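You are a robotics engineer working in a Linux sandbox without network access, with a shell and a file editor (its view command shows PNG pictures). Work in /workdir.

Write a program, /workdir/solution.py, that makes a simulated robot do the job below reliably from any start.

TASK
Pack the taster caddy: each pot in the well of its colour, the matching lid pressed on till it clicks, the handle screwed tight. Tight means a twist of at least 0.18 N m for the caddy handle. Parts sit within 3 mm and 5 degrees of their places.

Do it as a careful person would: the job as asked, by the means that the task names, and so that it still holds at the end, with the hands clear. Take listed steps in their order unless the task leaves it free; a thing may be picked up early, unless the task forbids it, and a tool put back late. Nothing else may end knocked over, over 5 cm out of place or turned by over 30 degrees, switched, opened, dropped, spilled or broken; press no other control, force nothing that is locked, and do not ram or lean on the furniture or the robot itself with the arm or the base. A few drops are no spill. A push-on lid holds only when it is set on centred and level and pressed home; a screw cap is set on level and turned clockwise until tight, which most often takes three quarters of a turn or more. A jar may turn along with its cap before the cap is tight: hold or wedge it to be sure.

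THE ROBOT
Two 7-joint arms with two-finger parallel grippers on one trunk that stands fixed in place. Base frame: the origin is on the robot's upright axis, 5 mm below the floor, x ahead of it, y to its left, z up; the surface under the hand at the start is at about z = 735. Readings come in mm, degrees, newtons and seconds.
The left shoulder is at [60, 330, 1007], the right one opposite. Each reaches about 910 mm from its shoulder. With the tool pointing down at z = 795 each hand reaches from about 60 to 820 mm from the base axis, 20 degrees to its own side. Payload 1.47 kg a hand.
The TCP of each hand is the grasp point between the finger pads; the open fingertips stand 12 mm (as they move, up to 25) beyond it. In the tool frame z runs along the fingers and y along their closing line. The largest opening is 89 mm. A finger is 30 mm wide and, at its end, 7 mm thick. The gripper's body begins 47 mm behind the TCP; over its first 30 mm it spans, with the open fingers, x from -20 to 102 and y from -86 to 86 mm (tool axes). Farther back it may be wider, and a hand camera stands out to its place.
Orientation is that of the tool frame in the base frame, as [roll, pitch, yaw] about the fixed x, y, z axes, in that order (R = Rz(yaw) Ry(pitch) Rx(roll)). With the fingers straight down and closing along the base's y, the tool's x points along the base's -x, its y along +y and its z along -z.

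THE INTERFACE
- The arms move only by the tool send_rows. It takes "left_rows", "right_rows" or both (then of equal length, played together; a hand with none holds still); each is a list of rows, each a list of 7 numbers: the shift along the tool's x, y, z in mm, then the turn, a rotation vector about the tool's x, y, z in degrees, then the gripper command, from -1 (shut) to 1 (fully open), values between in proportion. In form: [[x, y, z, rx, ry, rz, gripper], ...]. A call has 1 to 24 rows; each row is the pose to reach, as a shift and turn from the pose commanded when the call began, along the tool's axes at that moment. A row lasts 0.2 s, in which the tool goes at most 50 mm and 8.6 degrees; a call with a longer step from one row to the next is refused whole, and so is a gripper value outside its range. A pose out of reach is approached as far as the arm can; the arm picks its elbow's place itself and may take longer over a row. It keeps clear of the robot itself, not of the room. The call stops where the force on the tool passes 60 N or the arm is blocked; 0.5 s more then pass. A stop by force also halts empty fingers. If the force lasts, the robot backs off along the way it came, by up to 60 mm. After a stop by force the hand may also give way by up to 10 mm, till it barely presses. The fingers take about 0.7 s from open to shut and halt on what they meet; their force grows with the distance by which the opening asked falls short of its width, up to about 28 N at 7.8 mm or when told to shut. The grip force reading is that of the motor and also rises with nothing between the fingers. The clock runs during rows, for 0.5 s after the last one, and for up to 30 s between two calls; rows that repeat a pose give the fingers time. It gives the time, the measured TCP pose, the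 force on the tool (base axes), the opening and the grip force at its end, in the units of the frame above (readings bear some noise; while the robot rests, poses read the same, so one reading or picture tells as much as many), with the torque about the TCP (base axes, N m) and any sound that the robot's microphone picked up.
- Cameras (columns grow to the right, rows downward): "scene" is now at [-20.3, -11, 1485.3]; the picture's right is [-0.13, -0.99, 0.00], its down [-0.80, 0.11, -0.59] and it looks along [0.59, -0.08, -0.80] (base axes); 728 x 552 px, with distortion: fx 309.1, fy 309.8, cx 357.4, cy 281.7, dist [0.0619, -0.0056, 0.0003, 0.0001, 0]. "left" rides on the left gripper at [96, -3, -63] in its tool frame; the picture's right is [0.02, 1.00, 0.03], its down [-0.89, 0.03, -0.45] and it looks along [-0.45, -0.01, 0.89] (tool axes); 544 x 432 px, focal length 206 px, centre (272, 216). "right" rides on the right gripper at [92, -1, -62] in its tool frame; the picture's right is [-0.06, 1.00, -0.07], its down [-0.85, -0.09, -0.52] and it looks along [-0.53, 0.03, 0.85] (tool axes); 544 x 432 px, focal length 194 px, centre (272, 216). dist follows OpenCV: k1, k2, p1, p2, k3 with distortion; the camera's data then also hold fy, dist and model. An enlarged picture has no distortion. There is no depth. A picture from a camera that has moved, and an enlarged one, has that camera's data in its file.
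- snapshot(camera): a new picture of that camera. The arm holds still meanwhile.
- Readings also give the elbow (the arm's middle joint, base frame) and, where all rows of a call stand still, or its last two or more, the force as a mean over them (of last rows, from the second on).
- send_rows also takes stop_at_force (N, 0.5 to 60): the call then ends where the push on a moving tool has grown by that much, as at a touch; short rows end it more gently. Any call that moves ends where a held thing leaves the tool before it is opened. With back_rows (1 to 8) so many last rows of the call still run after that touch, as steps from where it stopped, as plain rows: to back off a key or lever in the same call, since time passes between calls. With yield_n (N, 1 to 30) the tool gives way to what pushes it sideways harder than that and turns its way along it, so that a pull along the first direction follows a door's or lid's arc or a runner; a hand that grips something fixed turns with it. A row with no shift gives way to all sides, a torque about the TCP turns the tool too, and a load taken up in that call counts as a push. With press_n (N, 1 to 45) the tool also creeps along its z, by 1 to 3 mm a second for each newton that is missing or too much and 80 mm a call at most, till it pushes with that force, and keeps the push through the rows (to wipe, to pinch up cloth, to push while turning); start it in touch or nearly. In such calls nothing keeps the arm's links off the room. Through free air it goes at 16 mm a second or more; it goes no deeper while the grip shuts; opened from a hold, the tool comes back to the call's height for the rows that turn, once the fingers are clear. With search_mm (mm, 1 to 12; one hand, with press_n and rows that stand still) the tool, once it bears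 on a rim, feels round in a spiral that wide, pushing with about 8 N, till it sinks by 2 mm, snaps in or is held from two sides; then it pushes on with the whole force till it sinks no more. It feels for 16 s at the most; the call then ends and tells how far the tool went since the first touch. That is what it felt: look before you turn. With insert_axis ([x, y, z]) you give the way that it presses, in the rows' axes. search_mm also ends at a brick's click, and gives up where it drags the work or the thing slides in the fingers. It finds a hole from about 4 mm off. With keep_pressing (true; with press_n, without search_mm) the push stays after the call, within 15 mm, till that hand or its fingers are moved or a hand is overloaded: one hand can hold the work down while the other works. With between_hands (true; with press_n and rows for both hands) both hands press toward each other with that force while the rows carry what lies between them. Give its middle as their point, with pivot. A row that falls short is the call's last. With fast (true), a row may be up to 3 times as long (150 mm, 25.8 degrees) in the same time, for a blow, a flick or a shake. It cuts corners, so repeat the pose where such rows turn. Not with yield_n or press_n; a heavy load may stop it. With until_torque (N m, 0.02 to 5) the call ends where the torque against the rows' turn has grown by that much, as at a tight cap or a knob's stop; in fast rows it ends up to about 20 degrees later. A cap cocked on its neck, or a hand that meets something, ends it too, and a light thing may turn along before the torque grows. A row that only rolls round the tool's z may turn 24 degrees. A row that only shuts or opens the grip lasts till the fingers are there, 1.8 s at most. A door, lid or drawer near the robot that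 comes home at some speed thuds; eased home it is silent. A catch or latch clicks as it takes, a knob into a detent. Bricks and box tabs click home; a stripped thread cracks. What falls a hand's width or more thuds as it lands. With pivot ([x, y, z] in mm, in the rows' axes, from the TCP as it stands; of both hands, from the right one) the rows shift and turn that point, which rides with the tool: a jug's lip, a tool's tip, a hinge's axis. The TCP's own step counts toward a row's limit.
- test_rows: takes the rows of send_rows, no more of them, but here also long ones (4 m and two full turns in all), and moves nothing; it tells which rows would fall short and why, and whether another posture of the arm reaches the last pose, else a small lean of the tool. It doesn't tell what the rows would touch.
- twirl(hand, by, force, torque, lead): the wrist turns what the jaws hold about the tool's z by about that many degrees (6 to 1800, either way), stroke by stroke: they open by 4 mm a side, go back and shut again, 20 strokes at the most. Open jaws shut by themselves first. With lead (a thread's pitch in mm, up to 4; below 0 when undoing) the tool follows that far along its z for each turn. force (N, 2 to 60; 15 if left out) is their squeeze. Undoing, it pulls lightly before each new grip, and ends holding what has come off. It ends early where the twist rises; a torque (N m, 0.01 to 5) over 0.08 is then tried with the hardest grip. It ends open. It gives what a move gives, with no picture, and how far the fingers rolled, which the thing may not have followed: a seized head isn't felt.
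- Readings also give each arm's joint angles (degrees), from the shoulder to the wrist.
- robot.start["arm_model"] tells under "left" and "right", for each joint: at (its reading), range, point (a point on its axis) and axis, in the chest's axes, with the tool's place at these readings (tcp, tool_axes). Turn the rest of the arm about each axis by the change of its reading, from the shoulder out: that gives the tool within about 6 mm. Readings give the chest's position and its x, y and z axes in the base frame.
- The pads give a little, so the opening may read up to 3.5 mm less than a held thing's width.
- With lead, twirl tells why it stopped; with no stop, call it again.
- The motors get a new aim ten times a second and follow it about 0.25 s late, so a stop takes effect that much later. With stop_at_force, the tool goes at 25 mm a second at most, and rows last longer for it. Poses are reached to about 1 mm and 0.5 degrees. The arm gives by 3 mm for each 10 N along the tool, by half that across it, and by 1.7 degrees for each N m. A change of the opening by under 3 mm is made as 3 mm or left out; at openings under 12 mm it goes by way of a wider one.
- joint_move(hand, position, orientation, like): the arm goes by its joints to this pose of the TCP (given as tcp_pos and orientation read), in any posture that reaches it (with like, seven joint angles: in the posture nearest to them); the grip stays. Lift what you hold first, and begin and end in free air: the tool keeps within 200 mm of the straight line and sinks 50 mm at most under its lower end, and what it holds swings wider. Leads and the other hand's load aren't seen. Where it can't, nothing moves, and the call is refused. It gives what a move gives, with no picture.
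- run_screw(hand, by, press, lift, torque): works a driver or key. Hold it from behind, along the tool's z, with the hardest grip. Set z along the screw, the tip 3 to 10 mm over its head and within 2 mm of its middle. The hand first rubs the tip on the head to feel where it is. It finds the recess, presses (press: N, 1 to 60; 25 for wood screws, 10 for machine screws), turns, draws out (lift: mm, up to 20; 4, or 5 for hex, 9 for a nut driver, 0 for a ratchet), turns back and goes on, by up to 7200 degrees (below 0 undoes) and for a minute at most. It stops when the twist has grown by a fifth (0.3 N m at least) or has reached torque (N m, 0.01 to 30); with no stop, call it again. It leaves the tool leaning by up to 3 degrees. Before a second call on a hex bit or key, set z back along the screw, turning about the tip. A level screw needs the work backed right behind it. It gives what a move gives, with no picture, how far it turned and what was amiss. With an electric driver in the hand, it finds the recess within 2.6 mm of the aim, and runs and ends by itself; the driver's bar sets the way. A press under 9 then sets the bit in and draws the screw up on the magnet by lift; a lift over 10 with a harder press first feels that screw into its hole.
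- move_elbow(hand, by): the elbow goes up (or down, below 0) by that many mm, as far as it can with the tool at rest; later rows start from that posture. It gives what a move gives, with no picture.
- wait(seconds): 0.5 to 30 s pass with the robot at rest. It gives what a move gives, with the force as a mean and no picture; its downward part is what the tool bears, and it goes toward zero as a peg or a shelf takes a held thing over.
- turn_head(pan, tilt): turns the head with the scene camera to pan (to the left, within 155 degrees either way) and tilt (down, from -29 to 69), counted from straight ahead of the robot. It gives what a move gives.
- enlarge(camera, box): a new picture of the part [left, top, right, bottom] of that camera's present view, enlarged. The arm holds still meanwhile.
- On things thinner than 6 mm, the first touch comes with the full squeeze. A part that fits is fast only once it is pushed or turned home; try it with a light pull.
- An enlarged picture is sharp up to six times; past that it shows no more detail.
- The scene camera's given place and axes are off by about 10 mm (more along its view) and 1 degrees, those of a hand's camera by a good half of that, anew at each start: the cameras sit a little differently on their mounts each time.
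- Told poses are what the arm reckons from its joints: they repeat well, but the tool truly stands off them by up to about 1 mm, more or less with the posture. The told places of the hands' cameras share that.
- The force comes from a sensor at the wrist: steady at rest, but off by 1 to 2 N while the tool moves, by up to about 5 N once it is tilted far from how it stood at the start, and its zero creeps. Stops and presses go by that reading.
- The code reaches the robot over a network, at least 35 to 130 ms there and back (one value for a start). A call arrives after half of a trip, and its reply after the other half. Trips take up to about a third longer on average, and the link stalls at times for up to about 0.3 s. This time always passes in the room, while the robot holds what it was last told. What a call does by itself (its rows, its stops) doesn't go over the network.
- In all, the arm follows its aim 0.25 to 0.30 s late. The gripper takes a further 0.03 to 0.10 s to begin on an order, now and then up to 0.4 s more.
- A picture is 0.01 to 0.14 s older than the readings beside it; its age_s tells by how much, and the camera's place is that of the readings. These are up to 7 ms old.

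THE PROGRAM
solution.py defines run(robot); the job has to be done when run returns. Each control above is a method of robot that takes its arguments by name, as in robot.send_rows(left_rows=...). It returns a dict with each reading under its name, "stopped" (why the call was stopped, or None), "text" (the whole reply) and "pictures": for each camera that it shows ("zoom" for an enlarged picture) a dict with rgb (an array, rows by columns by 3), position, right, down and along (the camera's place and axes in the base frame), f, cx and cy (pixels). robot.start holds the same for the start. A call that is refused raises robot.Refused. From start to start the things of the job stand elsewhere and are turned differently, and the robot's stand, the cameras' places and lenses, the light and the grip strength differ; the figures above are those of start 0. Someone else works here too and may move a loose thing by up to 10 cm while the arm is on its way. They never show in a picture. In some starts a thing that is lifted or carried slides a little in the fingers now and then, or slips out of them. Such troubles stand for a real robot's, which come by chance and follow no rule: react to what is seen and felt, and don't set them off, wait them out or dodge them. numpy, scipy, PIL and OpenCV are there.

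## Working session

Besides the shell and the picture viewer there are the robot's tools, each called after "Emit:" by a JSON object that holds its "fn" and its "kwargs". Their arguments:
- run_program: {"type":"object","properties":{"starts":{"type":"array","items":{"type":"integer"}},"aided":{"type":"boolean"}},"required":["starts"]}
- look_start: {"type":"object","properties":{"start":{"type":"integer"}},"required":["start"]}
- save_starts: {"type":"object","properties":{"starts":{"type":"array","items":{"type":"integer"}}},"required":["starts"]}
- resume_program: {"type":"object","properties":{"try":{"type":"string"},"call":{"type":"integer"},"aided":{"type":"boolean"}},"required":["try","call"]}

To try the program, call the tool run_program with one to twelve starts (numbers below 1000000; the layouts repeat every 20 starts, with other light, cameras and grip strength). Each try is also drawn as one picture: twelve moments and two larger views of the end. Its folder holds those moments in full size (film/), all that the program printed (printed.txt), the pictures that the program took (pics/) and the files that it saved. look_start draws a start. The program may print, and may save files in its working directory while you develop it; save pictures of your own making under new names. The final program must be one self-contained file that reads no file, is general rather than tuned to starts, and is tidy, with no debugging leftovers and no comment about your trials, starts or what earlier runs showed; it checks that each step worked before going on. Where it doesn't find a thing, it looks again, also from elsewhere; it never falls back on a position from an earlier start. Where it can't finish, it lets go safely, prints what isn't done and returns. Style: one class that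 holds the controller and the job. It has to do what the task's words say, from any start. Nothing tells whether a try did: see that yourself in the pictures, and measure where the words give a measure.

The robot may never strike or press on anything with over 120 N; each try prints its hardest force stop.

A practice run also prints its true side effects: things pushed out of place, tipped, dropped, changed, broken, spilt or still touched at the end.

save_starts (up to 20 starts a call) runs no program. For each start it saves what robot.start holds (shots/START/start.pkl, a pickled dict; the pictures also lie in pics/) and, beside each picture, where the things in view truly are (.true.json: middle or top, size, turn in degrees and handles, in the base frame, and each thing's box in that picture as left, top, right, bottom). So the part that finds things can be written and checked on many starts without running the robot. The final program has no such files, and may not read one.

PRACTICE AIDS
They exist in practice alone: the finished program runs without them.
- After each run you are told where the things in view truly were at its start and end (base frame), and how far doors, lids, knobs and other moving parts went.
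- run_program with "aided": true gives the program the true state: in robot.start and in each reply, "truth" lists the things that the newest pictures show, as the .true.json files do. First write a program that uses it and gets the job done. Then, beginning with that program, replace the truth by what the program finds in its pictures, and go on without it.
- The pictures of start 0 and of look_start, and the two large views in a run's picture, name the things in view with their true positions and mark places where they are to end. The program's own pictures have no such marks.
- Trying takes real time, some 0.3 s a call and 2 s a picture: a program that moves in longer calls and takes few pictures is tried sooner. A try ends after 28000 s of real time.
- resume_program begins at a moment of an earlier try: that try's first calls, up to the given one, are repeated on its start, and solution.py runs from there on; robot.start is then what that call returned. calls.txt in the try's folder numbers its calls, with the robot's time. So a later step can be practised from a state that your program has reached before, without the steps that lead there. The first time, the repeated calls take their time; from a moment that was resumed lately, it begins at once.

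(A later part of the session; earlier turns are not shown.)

View /workdir/tmp/m1.png

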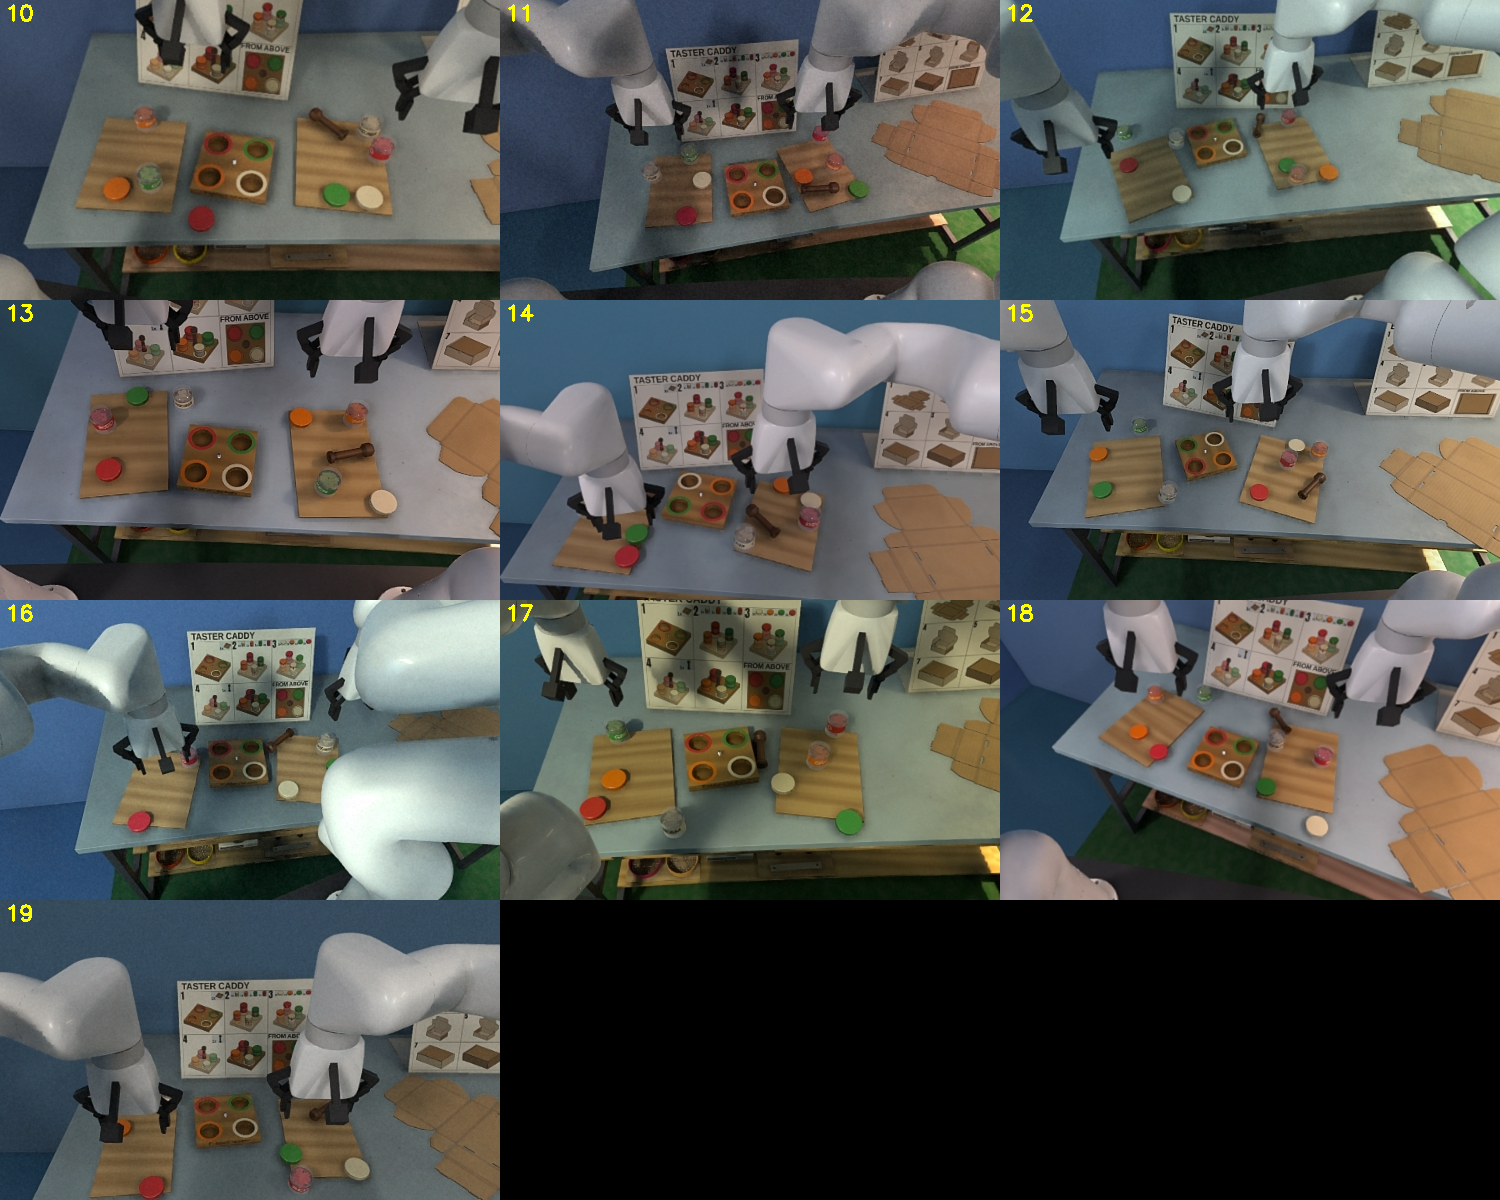

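```bash
cd /workdir; cat > base.py <<'EOF'
import numpy as np, cv2, pickle, time
from scipy.spatial.transform import Rotation as Rot

def down(yaw=0.0, tilt=0.0):
    """tool down; yaw = heading in which the camera looks; tilt leans the fingers forward"""
    return Rot.from_euler('z',yaw,degrees=True).as_matrix() @ Rot.from_euler('y',-tilt,degrees=True).as_matrix() @ np.diag([-1.,1,-1])

class B:
    def __init__(s, robot):
        s.r=robot; s.last=robot.start; s.g={'left':1.0,'right':1.0}
    def pose(s,h):
        return np.array(s.last[h+'_tcp_pos'],float), Rot.from_euler('xyz',s.last[h+'_orientation'],degrees=True).as_matrix()
    def rows(s,h,p,R=None,g=None,step=40,astep=8):
        p0,R0=s.pose(h)
        if R is None: R=R0
        if g is not None: s.g[h]=g
        d=R0.T@(np.asarray(p,float)-p0); rv=Rot.from_matrix(R0.T@R).as_rotvec(degrees=True)
        n=max(1,int(np.ceil(max(np.linalg.norm(d)/step,np.linalg.norm(rv)/astep))))
        return [[*(d*k/n),*(rv*k/n),s.g[h]] for k in range(1,n+1)]
    def send(s,h,rows,**kw):
        s.last=s.r.send_rows(**{h+'_rows':[[float(x) for x in r] for r in rows]},**kw)
        return s.last
    def go(s,h,p,R=None,g=None,step=40,astep=8,**kw):
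        if R is None: R=s.pose(h)[1]
        while True:
            rows=s.rows(h,p,R,g,step,astep)
            s.send(h,rows[:24],**kw)
            if len(rows)<=24 or s.last['stopped']: break
        q,Q=s.pose(h)
        print('go',h,np.round(p,1),'err',np.round(q-p,1),np.round(Rot.from_matrix(Q@R.T).as_rotvec(degrees=True),1),s.last['stopped'],'F',s.last[h+'_wrist_force'],'w',s.last[h+'_width'],'t',s.last['t'])
        return s.last
    def grip(s,h,w):
        s.g[h]=float(np.clip(w/89*2-1,-1,1))
        return s.send(h,[[0,0,0,0,0,0,s.g[h]]])
def proj(c,P):
    d=np.asarray(P,float)-c['position']
    x=d@c['right']/(d@c['along']); y=d@c['down']/(d@c['along'])
    if 'dist' in c:
        r=x*x+y*y; k=1+c['dist'][0]*r+c['dist'][1]*r*r; x=x*k;y=y*k
    return np.stack([c['cx']+c['f']*x,c['cy']+c.get('fy',c['f'])*y],-1)
EOF
cat base.py > solution.py; cat >> solution.py <<'EOF'
def run(robot):
    b=B(robot)
    print([k for k in dir(robot) if not k.startswith('_')])
    T=robot.start['truth']
    print(type(T), str(T)[:300])
    th={t['name']:t for t in (T if isinstance(T,list) else T['things'])}
    r=b.go('left',[400,400,1050],down(0))
    print(r.keys(), r['pictures'].keys()); print(r['text'])
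    r=robot.enlarge(camera='scene',box=[265,120,400,240]); print(r['text'], {k:v for k,v in r['pictures']['zoom'].items() if k!='rgb'}, r['pictures']['zoom']['rgb'].shape)
    for n,hh in [('taster caddy',130),('caddy handle',90),('green cracker pot',90),('green pot lid',90)]:
        c=np.array(th[n]['centre'])
        b.go('right',c+[-10,0,hh+30],down(0))
        r=robot.snapshot(camera='right'); cam=r['pictures']['right']
        u=proj(cam,c); w=max(th[n]['size'])*0.8*cam['f']/((c-cam['position'])@cam['along'])
        r=robot.enlarge(camera='right',box=[int(u[0]-w),int(u[1]-w),int(u[0]+w),int(u[1]+w)])
        print({k:v for k,v in r['pictures']['zoom'].items() if k!='rgb'}, r['pictures']['zoom']['rgb'].shape, r['t'])
EOF
```

```text
(no output)
```

Emit:
{"fn": "run_program", "kwargs": {"starts": [0], "aided": true}}

```text
start 0: the program crashed; ended at 5 s after 5 calls; force stops 0; side effects: none; picture: runs/002_start0/film.png
truly, at the start (base frame, mm): taster caddy middle [601.0, -33.0, 757.0], turned -163.0 degrees; red cracker pot middle [663.0, -196.0, 774.0], turned -109.0 degrees; green cracker pot middle [511.0, -338.0, 774.0], turned -122.0 degrees; orange cracker pot middle [426.0, 237.0, 774.0], turned 36.0 degrees; cream cracker pot middle [638.0, 282.0, 774.0], turned 121.0 degrees; red pot lid middle [583.0, 182.0, 750.0], turned 75.0 degrees; green pot lid middle [467.0, -258.0, 750.0], turned 62.0 degrees; orange pot lid middle [438.0, 131.0, 750.0], turned 111.0 degrees; cream pot lid middle [388.0, -152.0, 746.0], turned -114.0 degrees; caddy handle middle [426.0, -352.0, 758.0], turned -116.0 degrees; caddy parts board middle [549.0, 207.0, 739.0], turned -89.0 degrees; caddy parts board middle [540.0, -263.0,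 739.0], turned -90.0 degrees; caddy leaflet middle [860.0, -4.0, 868.0], turned -87.0 degrees
truly, at the end (base frame, mm): taster caddy middle [601.0, -33.0, 757.0], turned -163.0 degrees; red cracker pot middle [663.0, -196.0, 774.0], turned -109.0 degrees; green cracker pot middle [511.0, -338.0, 774.0], turned -122.0 degrees; orange cracker pot middle [426.0, 237.0, 774.0], turned 36.0 degrees; cream cracker pot middle [638.0, 282.0, 774.0], turned 121.0 degrees; red pot lid middle [583.0, 182.0, 750.0], turned 75.0 degrees; green pot lid middle [467.0, -258.0, 750.0], turned 62.0 degrees; orange pot lid middle [438.0, 131.0, 750.0], turned 111.0 degrees; cream pot lid middle [388.0, -152.0, 746.0], turned -114.0 degrees; caddy handle middle [426.0, -352.0, 758.0], turned -116.0 degrees; caddy leaflet middle [860.0, -4.0, 868.0], turned -87.0 degrees; caddy parts board middle [540.0, -263.0, 739.0], turned -90.0 degrees; caddy parts board middle [549.0, 207.0, 739.0], turned -89.0 degrees
 'yaw': -163.0, 'tilt': 0, 'foot_top_z': [735.0, 778.0]}, {'name': 'red cracker pot', 'centre': [663.0, -196.0, 774.0], 'size': [54.0, 54.0, 60.0], 'yaw': -109.0, 'tilt': 0, 'foot_top_z': [744.0, 804.0]}, {'name'
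go left [ 400  400 1050] err [ 0.  -0.3 -0.6] [ 0.  -0.  -0.1] None F [0.1, -0.6, 0.2] w 88.8 t 2.4
dict_keys(['stopped', 'text', 't', 'left_tcp_pos', 'left_orientation', 'left_wrist_force', 'left_ft_torque', 'left_width', 'left_grasp_force', 'left_joint angles', 'left_elbow', 'right_tcp_pos', 'right_orientation', 'right_wrist_force', 'right_ft_torque', 'right_width', 'right_grasp_force', 'right_joint angles', 'right_elbow', "left joints allow a turn about the tool's z of", 'chest position', 'chest axes', 'head pan, tilt', 'truth', 'pictures']) dict_keys([])
t: 2.4
left_tcp_pos: [400.0, 399.7, 1049.4]
left_orientation: [180.0, 0.0, 179.9]
left_wrist_force: [0.1, -0.6, 0.2]
left_ft_torque: [0.08, 0.02, 0.0]
left_width: 88.8
left_grasp_force: 0.0
left_joint angles: [30.3, -31.8, -32.4, 127.5, -16.6, 80.5, -175.3]
left_elbow: [-26.9, 413.0, 1278.9]
right_tcp_pos: [388.8, -251.0, 1077.1]
right_orientation: [180.0, 0.0, -179.9]
right_wrist_force: [0.1, 0.0, 0.2]
right_ft_torque: [0.0, 0.02, 0.0]
right_width: 88.8
right_grasp_force: 0.0
right_joint angles: [63.5, -36.2, -35.8, 123.8, -20.2, 87.0, -145.6]
right_elbow: [26.0, -467.9, 1269.0]
left joints allow a turn about the tool's z of: [60.0, -360.0]
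chest position: [-0.1, -0.1, 1007.0]
chest axes: [[1.0, 0.0, 0.0], [0.0, 1.0, 0.0001], [0.0, -0.0001, 1.0]]
head pan, tilt: [-7.7, 53.6]
4.68 times; it has an f, cx and cy of its own {'position': array([ -20.3,  -10.8, 1485.3]), 'right': array([-1.337e-01, -9.910e-01,  1.000e-04]), 'down': array([-0.7974,  0.1075, -0.5938]), 'along': array([ 0.5884, -0.0794, -0.8046]), 'f': 1445.9, 'cx': 479.4, 'cy': 742.7, 'age_s': 0.014} (549, 728, 3)
go right [591. -33. 917.] err [ 0.8 -0.3 -0.4] [-0.2  0.1  0. ] None F [0.1, 0.0, 0.1] w 88.8 t 4.9
Traceback (most recent call last):
  File "solution.py", line 56, in run
    print({k:v for k,v in r['pictures']['zoom'].items() if k!='rgb'}, r['pictures']['zoom']['rgb'].shape, r['t'])
                                                                                                          ~^^^^^
KeyError: 't'
```

```bash
cd /workdir; sed -i "s/, r\['t'\])$/, list(r.keys()))/" solution.py; head -3 runs/002_start0/printed.txt; ls -R runs/002_start0; cat runs/002_start0/calls.txt
```

```text
['Refused', 'start']
<class 'list'> [{'name': 'taster caddy', 'centre': [601.0, -33.0, 757.0], 'size': [182.0, 182.0, 43.0], 'yaw': -163.0, 'tilt': 0, 'foot_top_z': [735.0, 778.0]}, {'name': 'red cracker pot', 'centre': [663.0, -196.0, 774.0], 'size': [54.0, 54.0, 60.0], 'yaw': -109.0, 'tilt': 0, 'foot_top_z': [744.0, 804.0]}, {'name'
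go left [ 400  400 1050] err [ 0.  -0.3 -0.6] [ 0.  -0.  -0.1] None F [0.1, -0.6, 0.2] w 88.8 t 2.4
runs/002_start0:
calls.txt
film
film.png
pics
printed.txt
solution.py

runs/002_start0/film:
00_0s.png
01_0s.png
02_0s.png
03_0s.png
04_0s.png
05_0s.png
06_5s.png
07_5s.png
08_5s.png
09_5s.png
10_5s.png
11_5s.png

runs/002_start0/pics:
000_left.json
000_left.png
000_right.json
000_right.png
000_scene.json
000_scene.png
002_zoom.json
002_zoom.png
004_right.json
004_right.png
005_zoom.json
005_zoom.png
1 2.4 s send_rows
2 2.5 s enlarge
3 4.9 s send_rows
4 4.9 s snapshot
5 5.0 s enlarge
```

Emit:
{"fn": "run_program", "kwargs": {"starts": [0], "aided": true}}

```text
start 0: the program ran to its end; ended at 13 s after 14 calls; force stops 0; side effects: none; picture: runs/003_start0/film.png
truly, at the start (base frame, mm): taster caddy middle [601.0, -33.0, 757.0], turned -163.0 degrees; red cracker pot middle [663.0, -196.0, 774.0], turned -109.0 degrees; green cracker pot middle [511.0, -338.0, 774.0], turned -122.0 degrees; orange cracker pot middle [426.0, 237.0, 774.0], turned 36.0 degrees; cream cracker pot middle [638.0, 282.0, 774.0], turned 121.0 degrees; red pot lid middle [583.0, 182.0, 750.0], turned 75.0 degrees; green pot lid middle [467.0, -258.0, 750.0], turned 62.0 degrees; orange pot lid middle [438.0, 131.0, 750.0], turned 111.0 degrees; cream pot lid middle [388.0, -152.0, 746.0], turned -114.0 degrees; caddy handle middle [426.0, -352.0, 758.0], turned -116.0 degrees; caddy parts board middle [549.0, 207.0, 739.0], turned -89.0 degrees; caddy parts board middle [540.0, -263.0, 739.0], turned -90.0 degrees; caddy leaflet middle [860.0, -4.0, 868.0], turned -87.0 degrees
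truly, at the end (base frame, mm): taster caddy middle [601.0, -33.0, 757.0], turned -163.0 degrees; red cracker pot middle [663.0, -196.0, 774.0], turned -109.0 degrees; green cracker pot middle [511.0, -338.0, 774.0], turned -122.0 degrees; orange cracker pot middle [426.0, 237.0, 774.0], turned 36.0 degrees; cream cracker pot middle [638.0, 282.0, 774.0], turned 121.0 degrees; red pot lid middle [583.0, 182.0, 750.0], turned 75.0 degrees; green pot lid middle [467.0, -258.0, 750.0], turned 62.0 degrees; orange pot lid middle [438.0, 131.0, 750.0], turned 111.0 degrees; cream pot lid middle [388.0, -152.0, 746.0], turned -114.0 degrees; caddy handle middle [426.0, -352.0, 758.0], turned -116.0 degrees; caddy parts board middle [540.0, -263.0, 739.0], turned -90.0 degrees; brown mailer left front ear middle [547.0, -605.0, 737.0], turned to -0.0 degrees (shut 90.0, open 0.0); caddy parts board middle [549.0, 207.0, 739.0], turned -89.0 degrees; brown mailer left inner wall middle [652.0, -619.0, 737.0], turned to 0.0 degrees (shut 90.0, open 0.0); brown mailer left wall top middle [632.0, -640.0, 737.0], turned to 0.0 degrees (shut 90.0, open 0.0)
truly, parts that move: brown mailer left front ear turns from 90 (shut) to 0 (open) degrees: -0 at the start, -0 to -0 on the way, -0 at the end; brown mailer front wall turns from 90 (shut) to 0 (open) degrees: 0 at the start, 0 to 0 on the way, 0 at the end; brown mailer left inner wall turns from 90 (shut) to 0 (open) degrees: 0 at the start, 0 to 0 on the way, 0 at the end; brown mailer left wall top turns from 90 (shut) to 0 (open) degrees: 0 at the start, 0 to 0 on the way, 0 at the end; brown mailer left outer wall turns from 90 (shut) to 0 (open) degrees: 0 at the start, 0 to 0 on the way, 0 at the end
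]
right_orientation: [180.0, 0.0, -179.9]
right_wrist_force: [0.1, 0.2, 0.0]
right_ft_torque: [-0.03, 0.01, -0.01]
right_width: 88.8
right_grasp_force: 0.0
right_joint angles: [63.5, -36.1, -35.8, 123.8, -20.2, 87.0, -145.6]
right_elbow: [26.1, -467.0, 1269.1]
left joints allow a turn about the tool's z of: [60.0, -360.0]
chest position: [-0.1, -0.1, 1007.0]
chest axes: [[1.0, 0.0, 0.0], [0.0, 1.0, 0.0], [0.0, 0.0, 1.0]]
head pan, tilt: [-7.7, 53.6]
4.68 times; it has an f, cx and cy of its own {'position': array([ -20.3,  -10.8, 1485.3]), 'right': array([-1.337e-01, -9.910e-01,  1.000e-04]), 'down': array([-0.7974,  0.1075, -0.5937]), 'along': array([ 0.5884, -0.0795, -0.8047]), 'f': 1445.9, 'cx': 479.4, 'cy': 742.7, 'age_s': 0.014} (549, 728, 3)
go right [591. -33. 917.] err [ 0.6 -0.7  0.6] [-0.1  0.1  0. ] None F [0.1, 0.2, -0.1] w 88.8 t 4.9
{'position': array([499. , -33.9, 978.5]), 'right': array([0.061 , 0.9956, 0.071 ]), 'down': array([ 0.8471, -0.0893,  0.5239]), 'along': array([ 0.5279,  0.0283, -0.8488]), 'f': 359.8, 'cx': 285.0, 'cy': 261.4, 'age_s': 0.015} (432, 544, 3) ['stopped', 'text', '1.85 times; it has an f, cx and cy of its own', 'truth', 'pictures']
go right [ 416. -352.  878.] err [-0.5  0.4 -1.3] [ 0. -0. -0.] None F [0.3, 0.0, -0.1] w 88.8 t 8.4
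{'position': array([ 322.9, -352.1,  937.8]), 'right': array([0.0613, 0.9955, 0.0726]), 'down': array([ 0.8464, -0.0905,  0.5249]), 'along': array([ 0.529 ,  0.0293, -0.8481]), 'f': 490.2, 'cx': 288.4, 'cy': 234.9, 'age_s': 0.036} (432, 544, 3) ['stopped', 'text', '2.53 times; it has an f, cx and cy of its own', 'truth', 'pictures']
go right [ 501. -338.  894.] err [ 0.  -0.2 -0.6] [0.  0.  0.1] None F [0.2, 0.2, 0.1] w 88.8 t 11.0
{'position': array([ 408.2, -338.6,  954.5]), 'right': array([0.061 , 0.9955, 0.0727]), 'down': array([ 0.8464, -0.0901,  0.5249]), 'along': array([ 0.5291,  0.0295, -0.8481]), 'f': 931.4, 'cx': 303.2, 'cy': 254.4, 'age_s': 0.023} (432, 544, 3) ['stopped', 'text', '4.80 times; it has an f, cx and cy of its own', 'truth', 'pictures']
go right [ 457. -258.  870.] err [-0.6  0.3  0.6] [ 0. -0. -0.] None F [0.3, 0.2, -0.5] w 88.8 t 12.6
{'position': array([ 364.3, -257.6,  931.8]), 'right': array([0.0612, 0.9955, 0.0731]), 'down': array([ 0.8464, -0.0905,  0.5248]), 'along': array([ 0.5291,  0.0298, -0.8481]), 'f': 921.1, 'cx': 305.2, 'cy': 256.4, 'age_s': 0.015} (432, 544, 3) ['stopped', 'text', '4.75 times; it has an f, cx and cy of its own', 'truth', 'pictures']
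```

```bash
cd /workdir; cat > mont.py <<'EOF'
import sys,cv2,numpy as np
def mont(files,out,cols=3,w=544,h=432,labels=None):
    ims=[]
    for i,f in enumerate(files):
        im=cv2.imread(f) if isinstance(f,str) else f
        im=cv2.resize(im,(w,h),interpolation=cv2.INTER_AREA)
        lab=labels[i] if labels else (f.split('/')[-1] if isinstance(f,str) else '')
        cv2.putText(im,lab,(3,14),0,0.45,(0,255,255),1); ims.append(im)
    while len(ims)%cols: ims.append(ims[0]*0)
    cv2.imwrite(out,np.vstack([np.hstack(ims[i:i+cols]) for i in range(0,len(ims),cols)]))
if __name__=='__main__':
    cols=int(sys.argv[1]); w=int(sys.argv[2]); mont(sys.argv[3:],'tmp/m.png',cols,w,int(w*432/544))
EOF
ls runs/003_start0/pics; cd runs/003_start0/pics; cd /workdir; python3 mont.py 3 544 runs/003_start0/pics/{002_zoom,005_zoom,008_zoom,011_zoom,014_zoom,007_right}.png
```

```text
000_left.json
000_left.png
000_right.json
000_right.png
000_scene.json
000_scene.png
002_zoom.json
002_zoom.png
004_right.json
004_right.png
005_zoom.json
005_zoom.png
008_right.json
008_right.png
009_zoom.json
009_zoom.png
012_right.json
012_right.png
013_zoom.json
013_zoom.png
015_right.json
015_right.png
016_zoom.json
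016_zoom.png[ WARN:0@0.029] global loadsave.cpp:275 findDecoder imread_('runs/003_start0/pics/008_zoom.png'): can't open/read file: check file path/integrity
Traceback (most recent call last):
  File "/workdir/mont.py", line 12, in <module>
    cols=int(sys.argv[1]); w=int(sys.argv[2]); mont(sys.argv[3:],'tmp/m.png',cols,w,int(w*432/544))
                                               ~~~~^^^^^^^^^^^^^^^^^^^^^^^^^^^^^^^^^^^^^^^^^^^^^^^^
  File "/workdir/mont.py", line 6, in mont
    im=cv2.resize(im,(w,h),interpolation=cv2.INTER_AREA)
cv2.error: OpenCV(4.12.0) /io/opencv/modules/imgproc/src/resize.cpp:4208: error: (-215:Assertion failed) !ssize.empty() in function 'resize'
```

View /workdir/tmp/m.png

```text
The path /workdir/tmp/m.png does not exist. Please provide a valid path.
```

```bash
cd /workdir; python3 mont.py 3 544 runs/003_start0/pics/{002_zoom,005_zoom,009_zoom,013_zoom,016_zoom,008_right}.png
```

```text
(no output)
```

View /workdir/tmp/m.png

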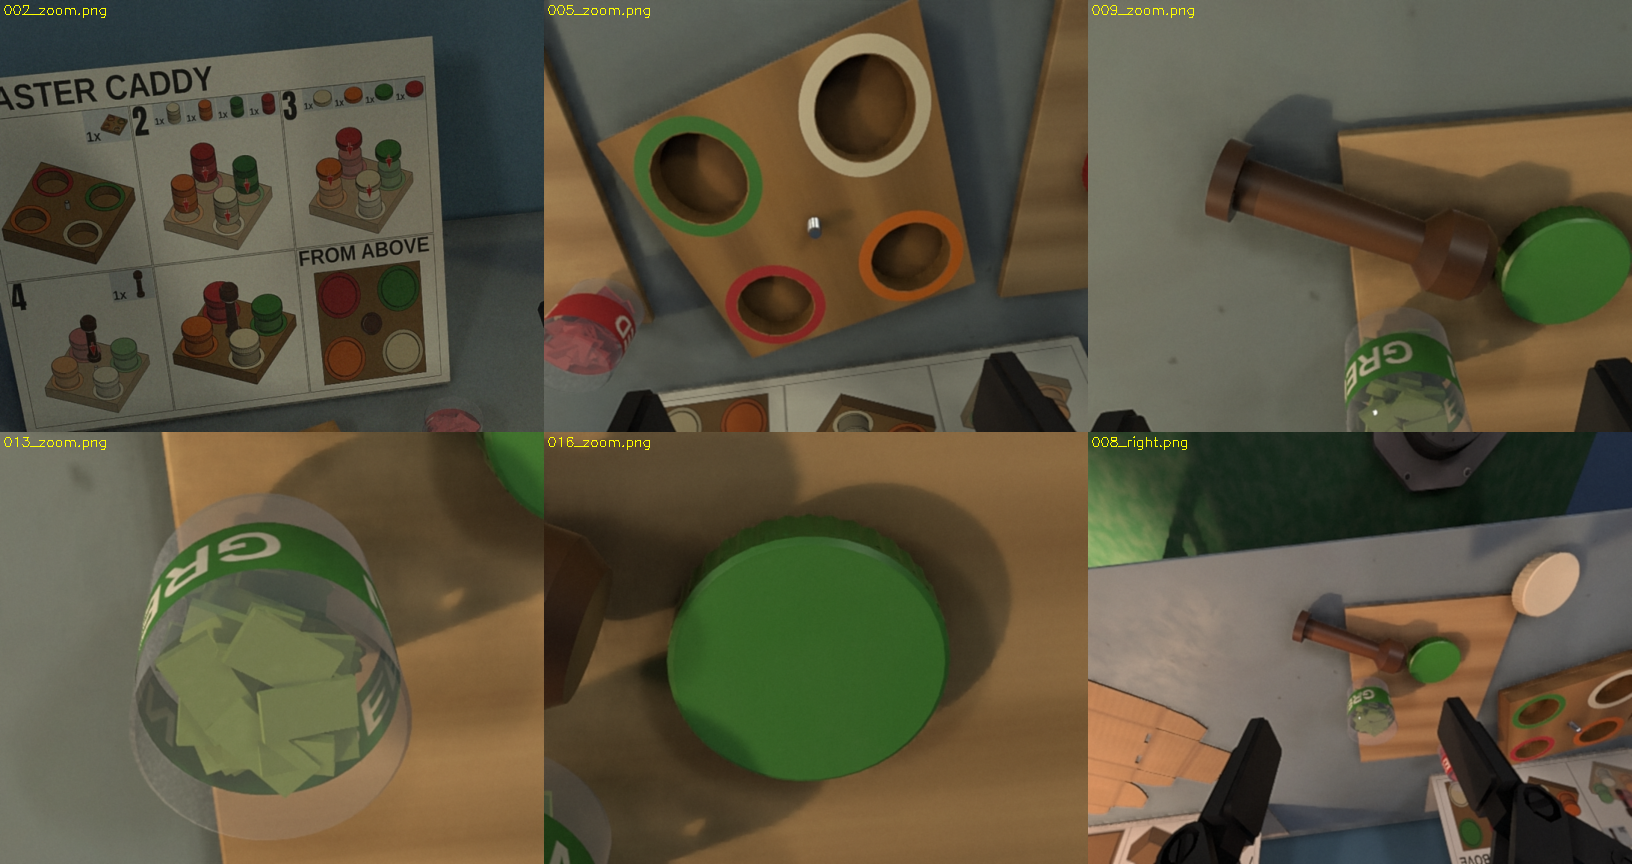

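View /workdir/runs/003_start0/film.png

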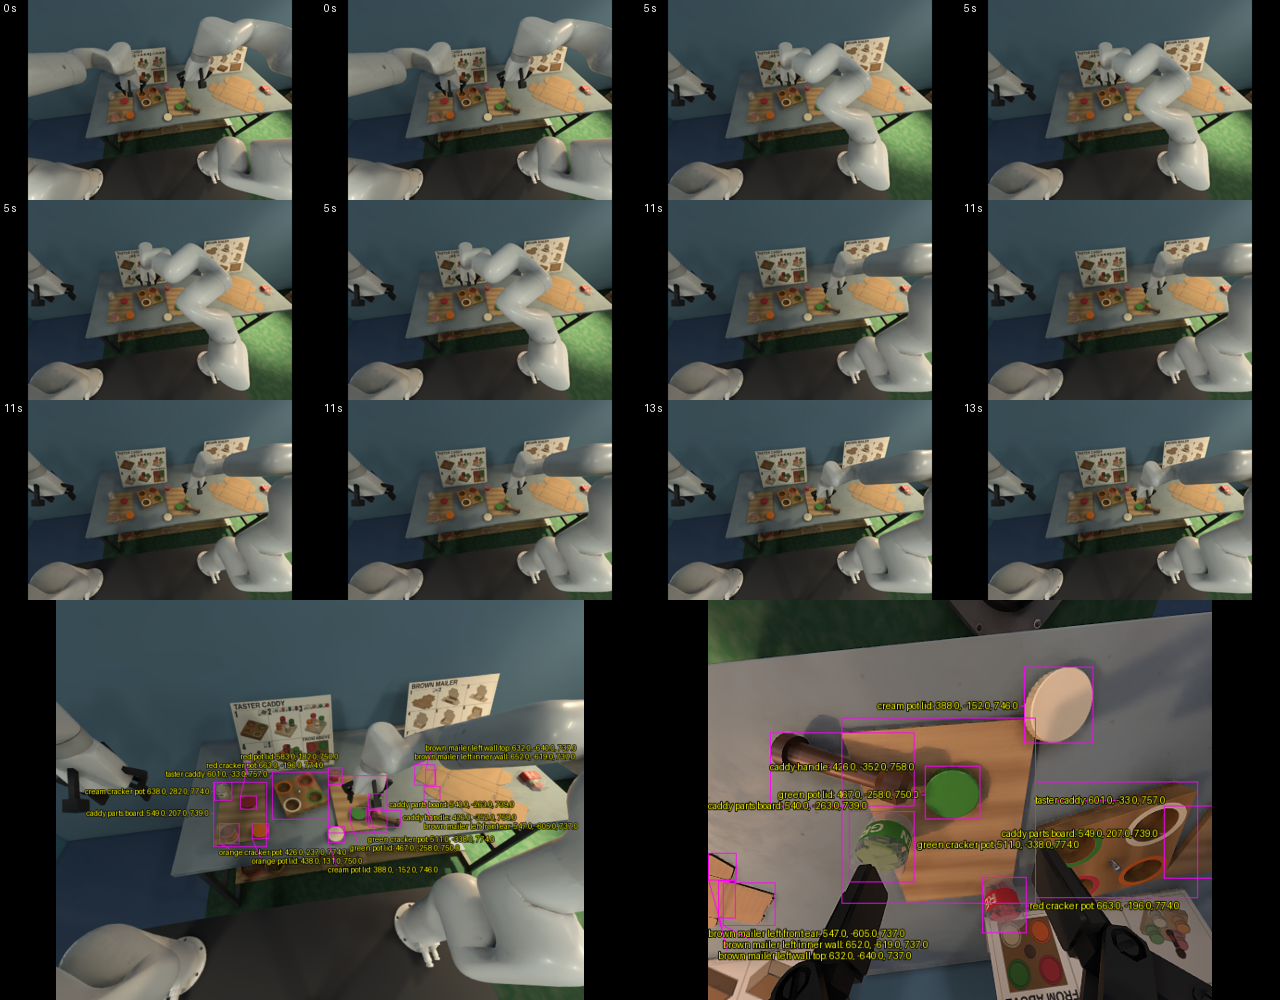

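```bash
cd /workdir; python3 -c "
import pickle,numpy as np
from scipy.spatial.transform import Rotation as Rot
np.set_printoptions(suppress=True,precision=3,linewidth=200)
for i in range(20):
    s=pickle.load(open(f'shots/{i}/start.pkl','rb'))
    o=[]
    for c,p in s['pictures'].items():
        x=f\"{c} {p['rgb'].shape[:2]} f{p['f']} {p.get('model','')} {p['dist'][:2] if 'dist' in p else ''}\"
        if c!='scene':
            R=Rot.from_euler('xyz',s[c+'_orientation'],degrees=True).as_matrix()
            x+=f\" {np.round(R.T@(p['position']-s[c+'_tcp_pos']))} {np.round(R.T@p['along'],2)}\"
        o.append(x)
    print(i,' | '.join(o))
"; python3 -c "import torch" ; python3 -c "import sklearn"; python3 -c "import numba"; python3 -c "import matplotlib"; which gcc g++; python3 --version
```

```text
0 scene (552, 728) f309.1 radial [ 0.062 -0.006] | right (432, 544) f194.0   [ 92.  -1. -61.] [-0.53  0.03  0.85] | left (432, 544) f206.0   [ 96.  -3. -63.] [-0.45 -0.01  0.89]
1 scene (552, 728) f319.5 radial [ 0.1   -0.017] | right (432, 544) f178.0   [ 88.  -6. -61.] [-0.48 -0.03  0.88] | left (432, 544) f197.3   [ 85.  -4. -60.] [-0.54  0.06  0.84]
2 scene (552, 728) f287.3 radial [0.1  0.01] | right (432, 544) f176.3   [ 84.  -5. -58.] [-0.56  0.06  0.83] | left (432, 544) f172.7   [ 92.   0. -57.] [-0.5  -0.06  0.86]
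3 scene (552, 728) f309.3 radial [0.054 0.004] | right (432, 544) f165.0   [ 92.   3. -56.] [-0.54 -0.06  0.84] | left (432, 544) f203.9   [ 95.   2. -62.] [-0.53  0.02  0.85]
4 scene (552, 728) f282.7 radial [ 0.1   -0.016] | right (432, 544) f182.3   [ 88.   4. -57.] [-0.49 -0.03  0.87] | left (432, 544) f178.7   [ 94.   3. -60.] [-0.48  0.03  0.88]
5 scene (552, 728) f348.4 radial [ 0.055 -0.005] | right (432, 544) f170.7   [ 85.  -3. -57.] [-0.44 -0.02  0.9 ] | left (432, 544) f177.3   [ 92.   0. -60.] [-0.53  0.    0.85]
6 scene (552, 728) f365.8 radial [ 0.1   -0.032] | right (432, 544) f177.0   [ 88.  -4. -61.] [-0.49 -0.03  0.87] | left (432, 544) f178.8   [ 94.  -0. -62.] [-0.56  0.06  0.83]
7 scene (552, 728) f360.7 radial [ 0.085 -0.038] | right (432, 544) f175.1   [ 87.  -2. -60.] [-0.55 -0.07  0.83] | left (432, 544) f164.2   [ 91.  -3. -57.] [-0.49 -0.04  0.87]
8 scene (552, 728) f328.8 radial [ 0.1   -0.033] | right (432, 544) f171.9   [ 91.   6. -59.] [-0.57  0.    0.82] | left (432, 544) f178.0   [ 94.   4. -63.] [-0.54  0.05  0.84]
9 scene (552, 728) f317.7 radial [0.076 0.003] | right (432, 544) f203.1   [ 91.   6. -57.] [-0.55  0.07  0.83] | left (432, 544) f176.6   [ 87.  -7. -57.] [-0.49  0.04  0.87]
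10 scene (552, 728) f383.2 radial [ 0.093 -0.025] | right (432, 544) f193.3   [ 91.   6. -59.] [-0.52 -0.05  0.85] | left (432, 544) f169.9   [ 88.   4. -57.] [-0.54  0.04  0.84]
11 scene (552, 728) f277.6 radial [ 0.1  -0.01] | right (432, 544) f187.2   [ 91.  -3. -60.] [-0.49 -0.05  0.87] | left (432, 544) f183.9   [ 85.  -7. -62.] [-0.53 -0.04  0.85]
12 scene (552, 728) f304.8 radial [ 0.1   -0.019] | right (432, 544) f204.5   [ 90.  -3. -57.] [-0.51  0.05  0.86] | left (432, 544) f199.5   [ 90.   5. -63.] [-0.56  0.01  0.83]
13 scene (552, 728) f369.0 radial [ 0.1   -0.023] | right (432, 544) f169.5   [ 85.   1. -60.] [-0.56 -0.06  0.82] | left (432, 544) f189.4   [ 94.   5. -58.] [-0.48  0.02  0.88]
14 scene (552, 728) f344.0 radial [ 0.08  -0.026] | right (432, 544) f198.3   [ 85.   2. -56.] [-0.45 -0.06  0.89] | left (432, 544) f168.4   [ 91.   2. -57.] [-0.53 -0.01  0.85]
15 scene (552, 728) f301.3 radial [ 0.1   -0.021] | right (432, 544) f170.7   [ 91.  -1. -62.] [-0.57  0.04  0.82] | left (432, 544) f198.9   [ 88.   5. -62.] [-0.57  0.04  0.82]
16 scene (552, 728) f304.1 radial [ 0.1   -0.042] | right (432, 544) f167.2   [ 91.   3. -61.] [-0.49  0.02  0.87] | left (432, 544) f167.0   [ 86.  -1. -62.] [-0.5   0.06  0.86]
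17 scene (552, 728) f364.9 radial [ 0.1   -0.024] | right (432, 544) f184.4   [ 92.   3. -57.] [-0.49  0.03  0.87] | left (432, 544) f167.7   [ 93.  -2. -61.] [-0.5   0.07  0.86]
18 scene (552, 728) f320.2 radial [ 0.1   -0.022] | right (432, 544) f202.0   [ 93.  -3. -61.] [-0.49 -0.06  0.87] | left (432, 544) f202.5   [ 88.  -1. -58.] [-0.59 -0.06  0.81]
19 scene (552, 728) f356.2 radial [ 0.1   -0.033] | right (432, 544) f202.3   [ 85.  -5. -59.] [-0.54  0.04  0.84] | left (432, 544) f168.2   [ 92.   5. -61.] [-0.46  0.01  0.89]
Python 3.13.15Traceback (most recent call last):
  File "<string>", line 1, in <module>
    import torch
ModuleNotFoundError: No module named 'torch'
Traceback (most recent call last):
  File "<string>", line 1, in <module>
    import sklearn
ModuleNotFoundError: No module named 'sklearn'
Traceback (most recent call last):
  File "<string>", line 1, in <module>
    import numba
ModuleNotFoundError: No module named 'numba'
Traceback (most recent call last):
  File "<string>", line 1, in <module>
    import matplotlib
ModuleNotFoundError: No module named 'matplotlib'
which: no gcc in (/usr/local/sbin:/usr/local/bin:/usr/sbin:/usr/bin:/sbin:/bin)
which: no g++ in (/usr/local/sbin:/usr/local/bin:/usr/sbin:/usr/bin:/sbin:/bin)
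```

```bash
cd /workdir; cat >> base.py <<'EOF'
LOG=[]
def zoom(b,h,c,half,tag=''):
    r=b.r; st=r.start; c0=st['pictures'].get(h) if 'pictures' in st and h in st['pictures'] else None
    if not hasattr(b,'mount'): b.mount={}
    p,R=b.pose(h)
    if h not in b.mount:
        c0=r.snapshot(camera=h)['pictures'][h]
        b.mount[h]=dict(c0,position=R.T@(c0['position']-p),right=R.T@c0['right'],down=R.T@c0['down'],along=R.T@c0['along'])
    m=b.mount[h]; cam=dict(m,position=p+R@m['position'],right=R@m['right'],down=R@m['down'],along=R@m['along'])
    if half is None:
        o=r.snapshot(camera=h); z=o['pictures'][h]
    else:
        u=proj(cam,c); w=half*cam['f']/((np.array(c)-cam['position'])@cam['along'])
        o=r.enlarge(camera=h,box=[max(0,int(u[0]-w)),max(0,int(u[1]-w)),min(544,int(u[0]+w)),min(432,int(u[1]+w))]); z=o['pictures']['zoom']
    LOG.append(dict(z,hand=h,p=p,R=R,tag=tag,truth=o.get('truth'),width=b.last[h+'_width']))
    pickle.dump(LOG,open('log.pkl','wb'))
    return o
def view(b,h,c,dist,yaw,tilt,off=(0,0)):
    R=down(yaw,tilt); cam=np.array([90,0,-60.]); a=np.array([-0.35+off[0],off[1],0.93]); a/=np.linalg.norm(a)
    return b.go(h,np.array(c)-R@(cam+a*dist),R)
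def truth(o,n):
    for t in o['truth']:
        if t['name']==n: return t
EOF
cat base.py > solution.py; cat >> solution.py <<'EOF'
def run(robot):
    b=B(robot)
    th={t['name']:t for t in robot.start['truth']}
    r=b.go('left',[400,400,1050],down(0))
    c=np.array(th['taster caddy']['centre'])+[0,0,10]
    for d,yaw,tilt,off in [(230,0,0,(0,0)),(200,60,0,(0,0)),(300,120,0,(0.3,0)),(200,120,0,(0.3,0.3)),(200,30,-20,(-0.1,-0.3)),(220,-40,0,(0.5,0))]:
        view(b,'right',c,d,yaw,tilt,off); zoom(b,'right',c,130,'caddy'); print(b.last['right_joint angles'],b.last["right joints allow a turn about the tool's z of"])
    for n,half in [('caddy handle',75),('green cracker pot',55),('green pot lid',50)]:
        c=np.array(th[n]['centre'])
        for d,yaw,tilt,off in [(210,-40,0,(0.3,0)),(210,0,20,(0,0)),(210,80,20,(0,0))]:
            view(b,'right',c,d,yaw,tilt,off); zoom(b,'right',c,half,n)
    for w in [89,75,62,50,35,20,0]:
        b.go('right',[420,-30,735+35],down(0),g=w/89*2-1); b.send('right',[[0,0,0,0,0,0,b.g['right']]]*3)
        b.go('right',[420,-30,735+5],down(0),step=1.5,stop_at_force=3)
        print('touch',w,b.last['right_width'],b.last['right_tcp_pos'],b.last['right_wrist_force'])
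    print(b.last['text'])
    b.go('right',[420,-30,735+100],down(0))
EOF
```

```text
(no output)
```

Emit:
{"fn": "run_program", "kwargs": {"starts": [0], "aided": true}}

```text
start 0: the program ran to its end; ended at 74 s after 54 calls; force stops 0; side effects: none; picture: runs/004_start0/film.png
truly, at the start (base frame, mm): taster caddy middle [601.0, -33.0, 757.0], turned -163.0 degrees; red cracker pot middle [663.0, -196.0, 774.0], turned -109.0 degrees; green cracker pot middle [511.0, -338.0, 774.0], turned -122.0 degrees; orange cracker pot middle [426.0, 237.0, 774.0], turned 36.0 degrees; cream cracker pot middle [638.0, 282.0, 774.0], turned 121.0 degrees; red pot lid middle [583.0, 182.0, 750.0], turned 75.0 degrees; green pot lid middle [467.0, -258.0, 750.0], turned 62.0 degrees; orange pot lid middle [438.0, 131.0, 750.0], turned 111.0 degrees; cream pot lid middle [388.0, -152.0, 746.0], turned -114.0 degrees; caddy handle middle [426.0, -352.0, 758.0], turned -116.0 degrees; caddy parts board middle [549.0, 207.0, 739.0], turned -89.0 degrees; caddy parts board middle [540.0, -263.0, 739.0], turned -90.0 degrees; caddy leaflet middle [860.0, -4.0, 868.0], turned -87.0 degrees
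truly, at the end (base frame, mm): taster caddy middle [601.0, -33.0, 757.0], turned -163.0 degrees; red cracker pot middle [663.0, -196.0, 774.0], turned -109.0 degrees; green cracker pot middle [511.0, -338.0, 774.0], turned -122.0 degrees; orange cracker pot middle [426.0, 237.0, 774.0], turned 36.0 degrees; cream cracker pot middle [638.0, 282.0, 774.0], turned 121.0 degrees; red pot lid middle [583.0, 182.0, 750.0], turned 75.0 degrees; green pot lid middle [467.0, -258.0, 750.0], turned 62.0 degrees; orange pot lid middle [438.0, 131.0, 750.0], turned 111.0 degrees; cream pot lid middle [388.0, -152.0, 746.0], turned -114.0 degrees; caddy handle middle [426.0, -352.0, 758.0], turned -116.0 degrees; caddy parts board middle [540.0, -263.0, 739.0], turned -90.0 degrees; caddy parts board middle [549.0, 207.0, 739.0], turned -89.0 degrees; caddy leaflet middle [860.0, -4.0, 868.0], turned -87.0 degrees
truly, parts that move: brown mailer left front ear turns from 90 (shut) to 0 (open) degrees: -0 at the start, -0 to -0 on the way, -0 at the end; brown mailer left inner wall turns from 90 (shut) to 0 (open) degrees: 0 at the start, 0 to 0 on the way, 0 at the end; brown mailer left wall top turns from 90 (shut) to 0 (open) degrees: 0 at the start, 0 to 0 on the way, 0 at the end; brown mailer left outer wall turns from 90 (shut) to 0 (open) degrees: 0 at the start, 0 to 0 on the way, 0 at the end; brown mailer front wall turns from 90 (shut) to 0 (open) degrees: 0 at the start, 0 to 0 on the way, 0 at the end
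stopped in row 10 (right hand): the force on the tool changed by as much as was asked; the commanded pose now lies on the row's line, as far along as the tool got F [0.1, 0.4, 0.1] w 50.0 t 58.4
touch 50 50.0 [420.0, -30.0, 758.1] [0.1, 0.4, 0.1]
go right [420 -30 770] err [-0.3 -0.3 -0.1] [ 0.  -0.1  0.1] None F [0.2, 0.2, -0.3] w 34.8 t 59.2
go right [420 -30 740] err [ 0.   0.2 19.8] [-0.  -0.   0.1] stopped in row 9 (right hand): the force on the tool changed by as much as was asked; the commanded pose now lies on the row's line, as far along as the tool got F [0.2, -0.1, 0.2] w 34.8 t 62.7
touch 35 34.8 [420.0, -29.8, 759.8] [0.2, -0.1, 0.2]
go right [420 -30 770] err [0.6 0.1 0.1] [-0.  -0.   0.1] None F [0.2, 0.3, -0.5] w 20.0 t 64.1
go right [420 -30 740] err [ 0.5 -0.1 20.6] [-0.  -0.   0.1] stopped in row 9 (right hand): the force on the tool changed by as much as was asked; the commanded pose now lies on the row's line, as far along as the tool got F [0.2, -0.1, 0.2] w 20.0 t 67.6
touch 20 20.0 [420.5, -30.1, 760.6] [0.2, -0.1, 0.2]
go right [420 -30 770] err [ 0.3 -0.2 -0.3] [-0.   0.  -0.4] None F [0.2, 0.2, -0.2] w 0.0 t 68.9
go right [420 -30 740] err [ 0.1 -0.2 19.4] [-0.   0.  -0.4] stopped in row 9 (right hand): the force on the tool changed by as much as was asked; the commanded pose now lies on the row's line, as far along as the tool got F [0.3, 0.1, 0.1] w 0.0 t 72.6
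touch 0 0.0 [420.1, -30.2, 759.4] [0.3, 0.1, 0.1]
t: 72.6
left_tcp_pos: [400.2, 399.9, 1049.5]
left_orientation: [179.9, 0.0, 180.0]
left_wrist_force: [0.0, -0.3, 0.2]
left_ft_torque: [0.05, 0.02, 0.0]
left_width: 88.8
left_grasp_force: 0.3
left_joint angles: [30.1, -31.7, -32.2, 127.5, -16.6, 80.4, -175.2]
left_elbow: [-26.1, 411.9, 1279.9]
right_tcp_pos: [420.1, -30.2, 759.4]
right_orientation: [-180.0, 0.0, 179.6]
right_wrist_force: [0.3, 0.1, 0.1]
right_ft_torque: [0.0, 0.05, 0.0]
right_width: 0.0
right_grasp_force: 22.6
right_joint angles: [-33.3, 89.6, 89.7, 122.1, -89.8, 89.6, -90.8]
right_elbow: [333.9, -447.0, 1009.0]
right joints allow a turn about the tool's z of: [260.0, -80.0]
chest position: [-0.1, -0.1, 1007.0]
chest axes: [[1.0, 0.0, 0.0], [0.0, 1.0, 0.0], [0.0, 0.0, 1.0]]
head pan, tilt: [-7.7, 53.6]
stopped in row 9 (right hand): the force on the tool changed by as much as was asked; the commanded pose now lies on the row's line, as far along as the tool got
go right [420 -30 835] err [-0.4 -0.2  0.4] [ 0.1 -0.1  0. ] None F [0.4, 0.2, 0.1] w 0.0 t 73.6
```

```bash
cd /workdir; d=$(ls -d runs/* | tail -1); ls $d; grep -v '^go right \[ *420' $d/printed.txt | head -34
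```

```text
calls.txt
film
film.png
log.pkl
pics
printed.txt
solution.py
go left [ 400  400 1050] err [ 0.4  0.1 -0.1] [ 0.  -0.1 -0. ] None F [0.0, -0.1, 0.2] w 88.8 t 2.4
go right [610.  -33.  922.3] err [ 0.8 -1.4  1.7] [0.  0.  0.1] None F [-0.1, 0.1, 0.0] w 88.8 t 5.7
[56.6, 39.2, -41.3, 78.2, 26.0, 72.2, -166.2] [360.0, -10.0]
go right [610.8 -16.1 894.2] err [-0.7  0.6 -0.1] [-0.  -0.  -2.8] None F [0.4, 0.1, 0.2] w 88.8 t 8.9
[-13.0, 78.5, 96.8, 73.8, -80.7, 99.6, -175.0] [360.0, 0.0]
go right [ 564.1   31.  1006.6] err [  46.   -47.2 -112. ] [  0.1  -0.  -62.2] None F [0.4, 0.3, 0.0] w 88.8 t 10.6
[-12.4, 83.0, 102.6, 73.8, -86.7, 103.9, -175.2] [350.0, 0.0]
go right [614.2  66.8 897.1] err [ -3.9 -83.3  -2.7] [ -0.   -0.  -62.3] None F [0.5, 0.0, 0.0] w 88.8 t 11.5
[-12.4, 83.0, 102.5, 73.7, -86.6, 104.0, -175.2] [350.0, 0.0]
go right [611.7  37.6 870.9] err [ -1.4 -18.5   7.7] [ 5.1 -4.9  9.4] None F [0.5, -0.1, -0.6] w 88.8 t 13.1
[21.5, 78.8, 92.2, 21.5, -85.5, 114.2, -175.4] [350.0, 0.0]
go right [ 696.8 -113.4  924.2] err [0.  0.2 0.9] [ 0.  -0.3 -0.1] None F [0.3, 0.6, -0.2] w 88.8 t 16.0
[-11.9, 76.8, 97.7, 53.9, -83.9, 103.7, -96.3] [270.0, -70.0]
go right [ 486.3 -402.6  907.7] err [-0.  -0.6  2. ] [-0.  -0.4  0.1] None F [0.7, 0.3, 0.1] w 88.8 t 18.5
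go right [ 394.4 -352.   891.8] err [0.3 1.2 0.8] [-0.4  0.4  0.2] None F [0.8, 0.0, 0.5] w 88.8 t 20.4
go right [ 571.3 -388.6  923.7] err [-0.3  0.2 -0.6] [-0.2  0.2 -0.4] None F [0.2, -0.2, -0.1] w 88.8 t 25.1
go right [ 479.4 -338.   907.8] err [ 0.1 -0.3  0.4] [ 0.1 -0.1  0.2] None F [0.4, 0.0, 0.7] w 88.8 t 27.1
go right [ 505.5 -369.2  907.8] err [-12.9  16.9   0.2] [  0.1   0.2 -39.4] None F [0.3, 1.2, 0.7] w 88.8 t 28.9
go right [ 527.3 -308.6  899.7] err [-0.  -0.3  0.3] [-0.1  0.1 -0.4] None F [0.3, -0.1, -0.1] w 88.8 t 31.8
go right [ 435.4 -258.   883.8] err [-0.5 -0.9  0.3] [-0.2 -0.1  0.2] None F [0.4, 0.3, 0.5] w 88.8 t 33.7
go right [ 461.5 -289.2  883.8] err [-10.1  11.8  -0.3] [  0.2  -0.1 -28.8] None F [-0.2, 0.9, 0.7] w 88.8 t 35.8
touch 89 88.8 [421.0, -30.1, 747.5] [0.1, -0.2, 0.6]
touch 75 74.8 [420.3, -29.4, 752.7] [-0.1, 0.1, 0.5]
touch 62 62.0 [419.7, -29.9, 755.8] [0.2, 0.4, 0.4]
touch 50 50.0 [420.0, -30.0, 758.1] [0.1, 0.4, 0.1]
touch 35 34.8 [420.0, -29.8, 759.8] [0.2, -0.1, 0.2]
touch 20 20.0 [420.5, -30.1, 760.6] [0.2, -0.1, 0.2]
touch 0 0.0 [420.1, -30.2, 759.4] [0.3, 0.1, 0.1]
t: 72.6
left_tcp_pos: [400.2, 399.9, 1049.5]
left_orientation: [179.9, 0.0, 180.0]
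left_wrist_force: [0.0, -0.3, 0.2]
left_ft_torque: [0.05, 0.02, 0.0]
left_width: 88.8
```

Emit:
{"fn": "save_starts", "kwargs": {"starts": [20,40,27,47,39,59,1019,500007]}}

```text
shots/20: start.pkl, pics/000_scene.true.json, pics/000_right.true.json, pics/000_left.true.json
shots/40: start.pkl, pics/000_scene.true.json, pics/000_right.true.json, pics/000_left.true.json
shots/27: start.pkl, pics/000_scene.true.json, pics/000_right.true.json, pics/000_left.true.json
shots/47: start.pkl, pics/000_scene.true.json, pics/000_right.true.json, pics/000_left.true.json
shots/39: start.pkl, pics/000_scene.true.json, pics/000_right.true.json, pics/000_left.true.json
shots/59: start.pkl, pics/000_scene.true.json, pics/000_right.true.json, pics/000_left.true.json
shots/1019: start.pkl, pics/000_scene.true.json, pics/000_right.true.json, pics/000_left.true.json
shots/500007: start.pkl, pics/000_scene.true.json, pics/000_right.true.json, pics/000_left.true.json
```

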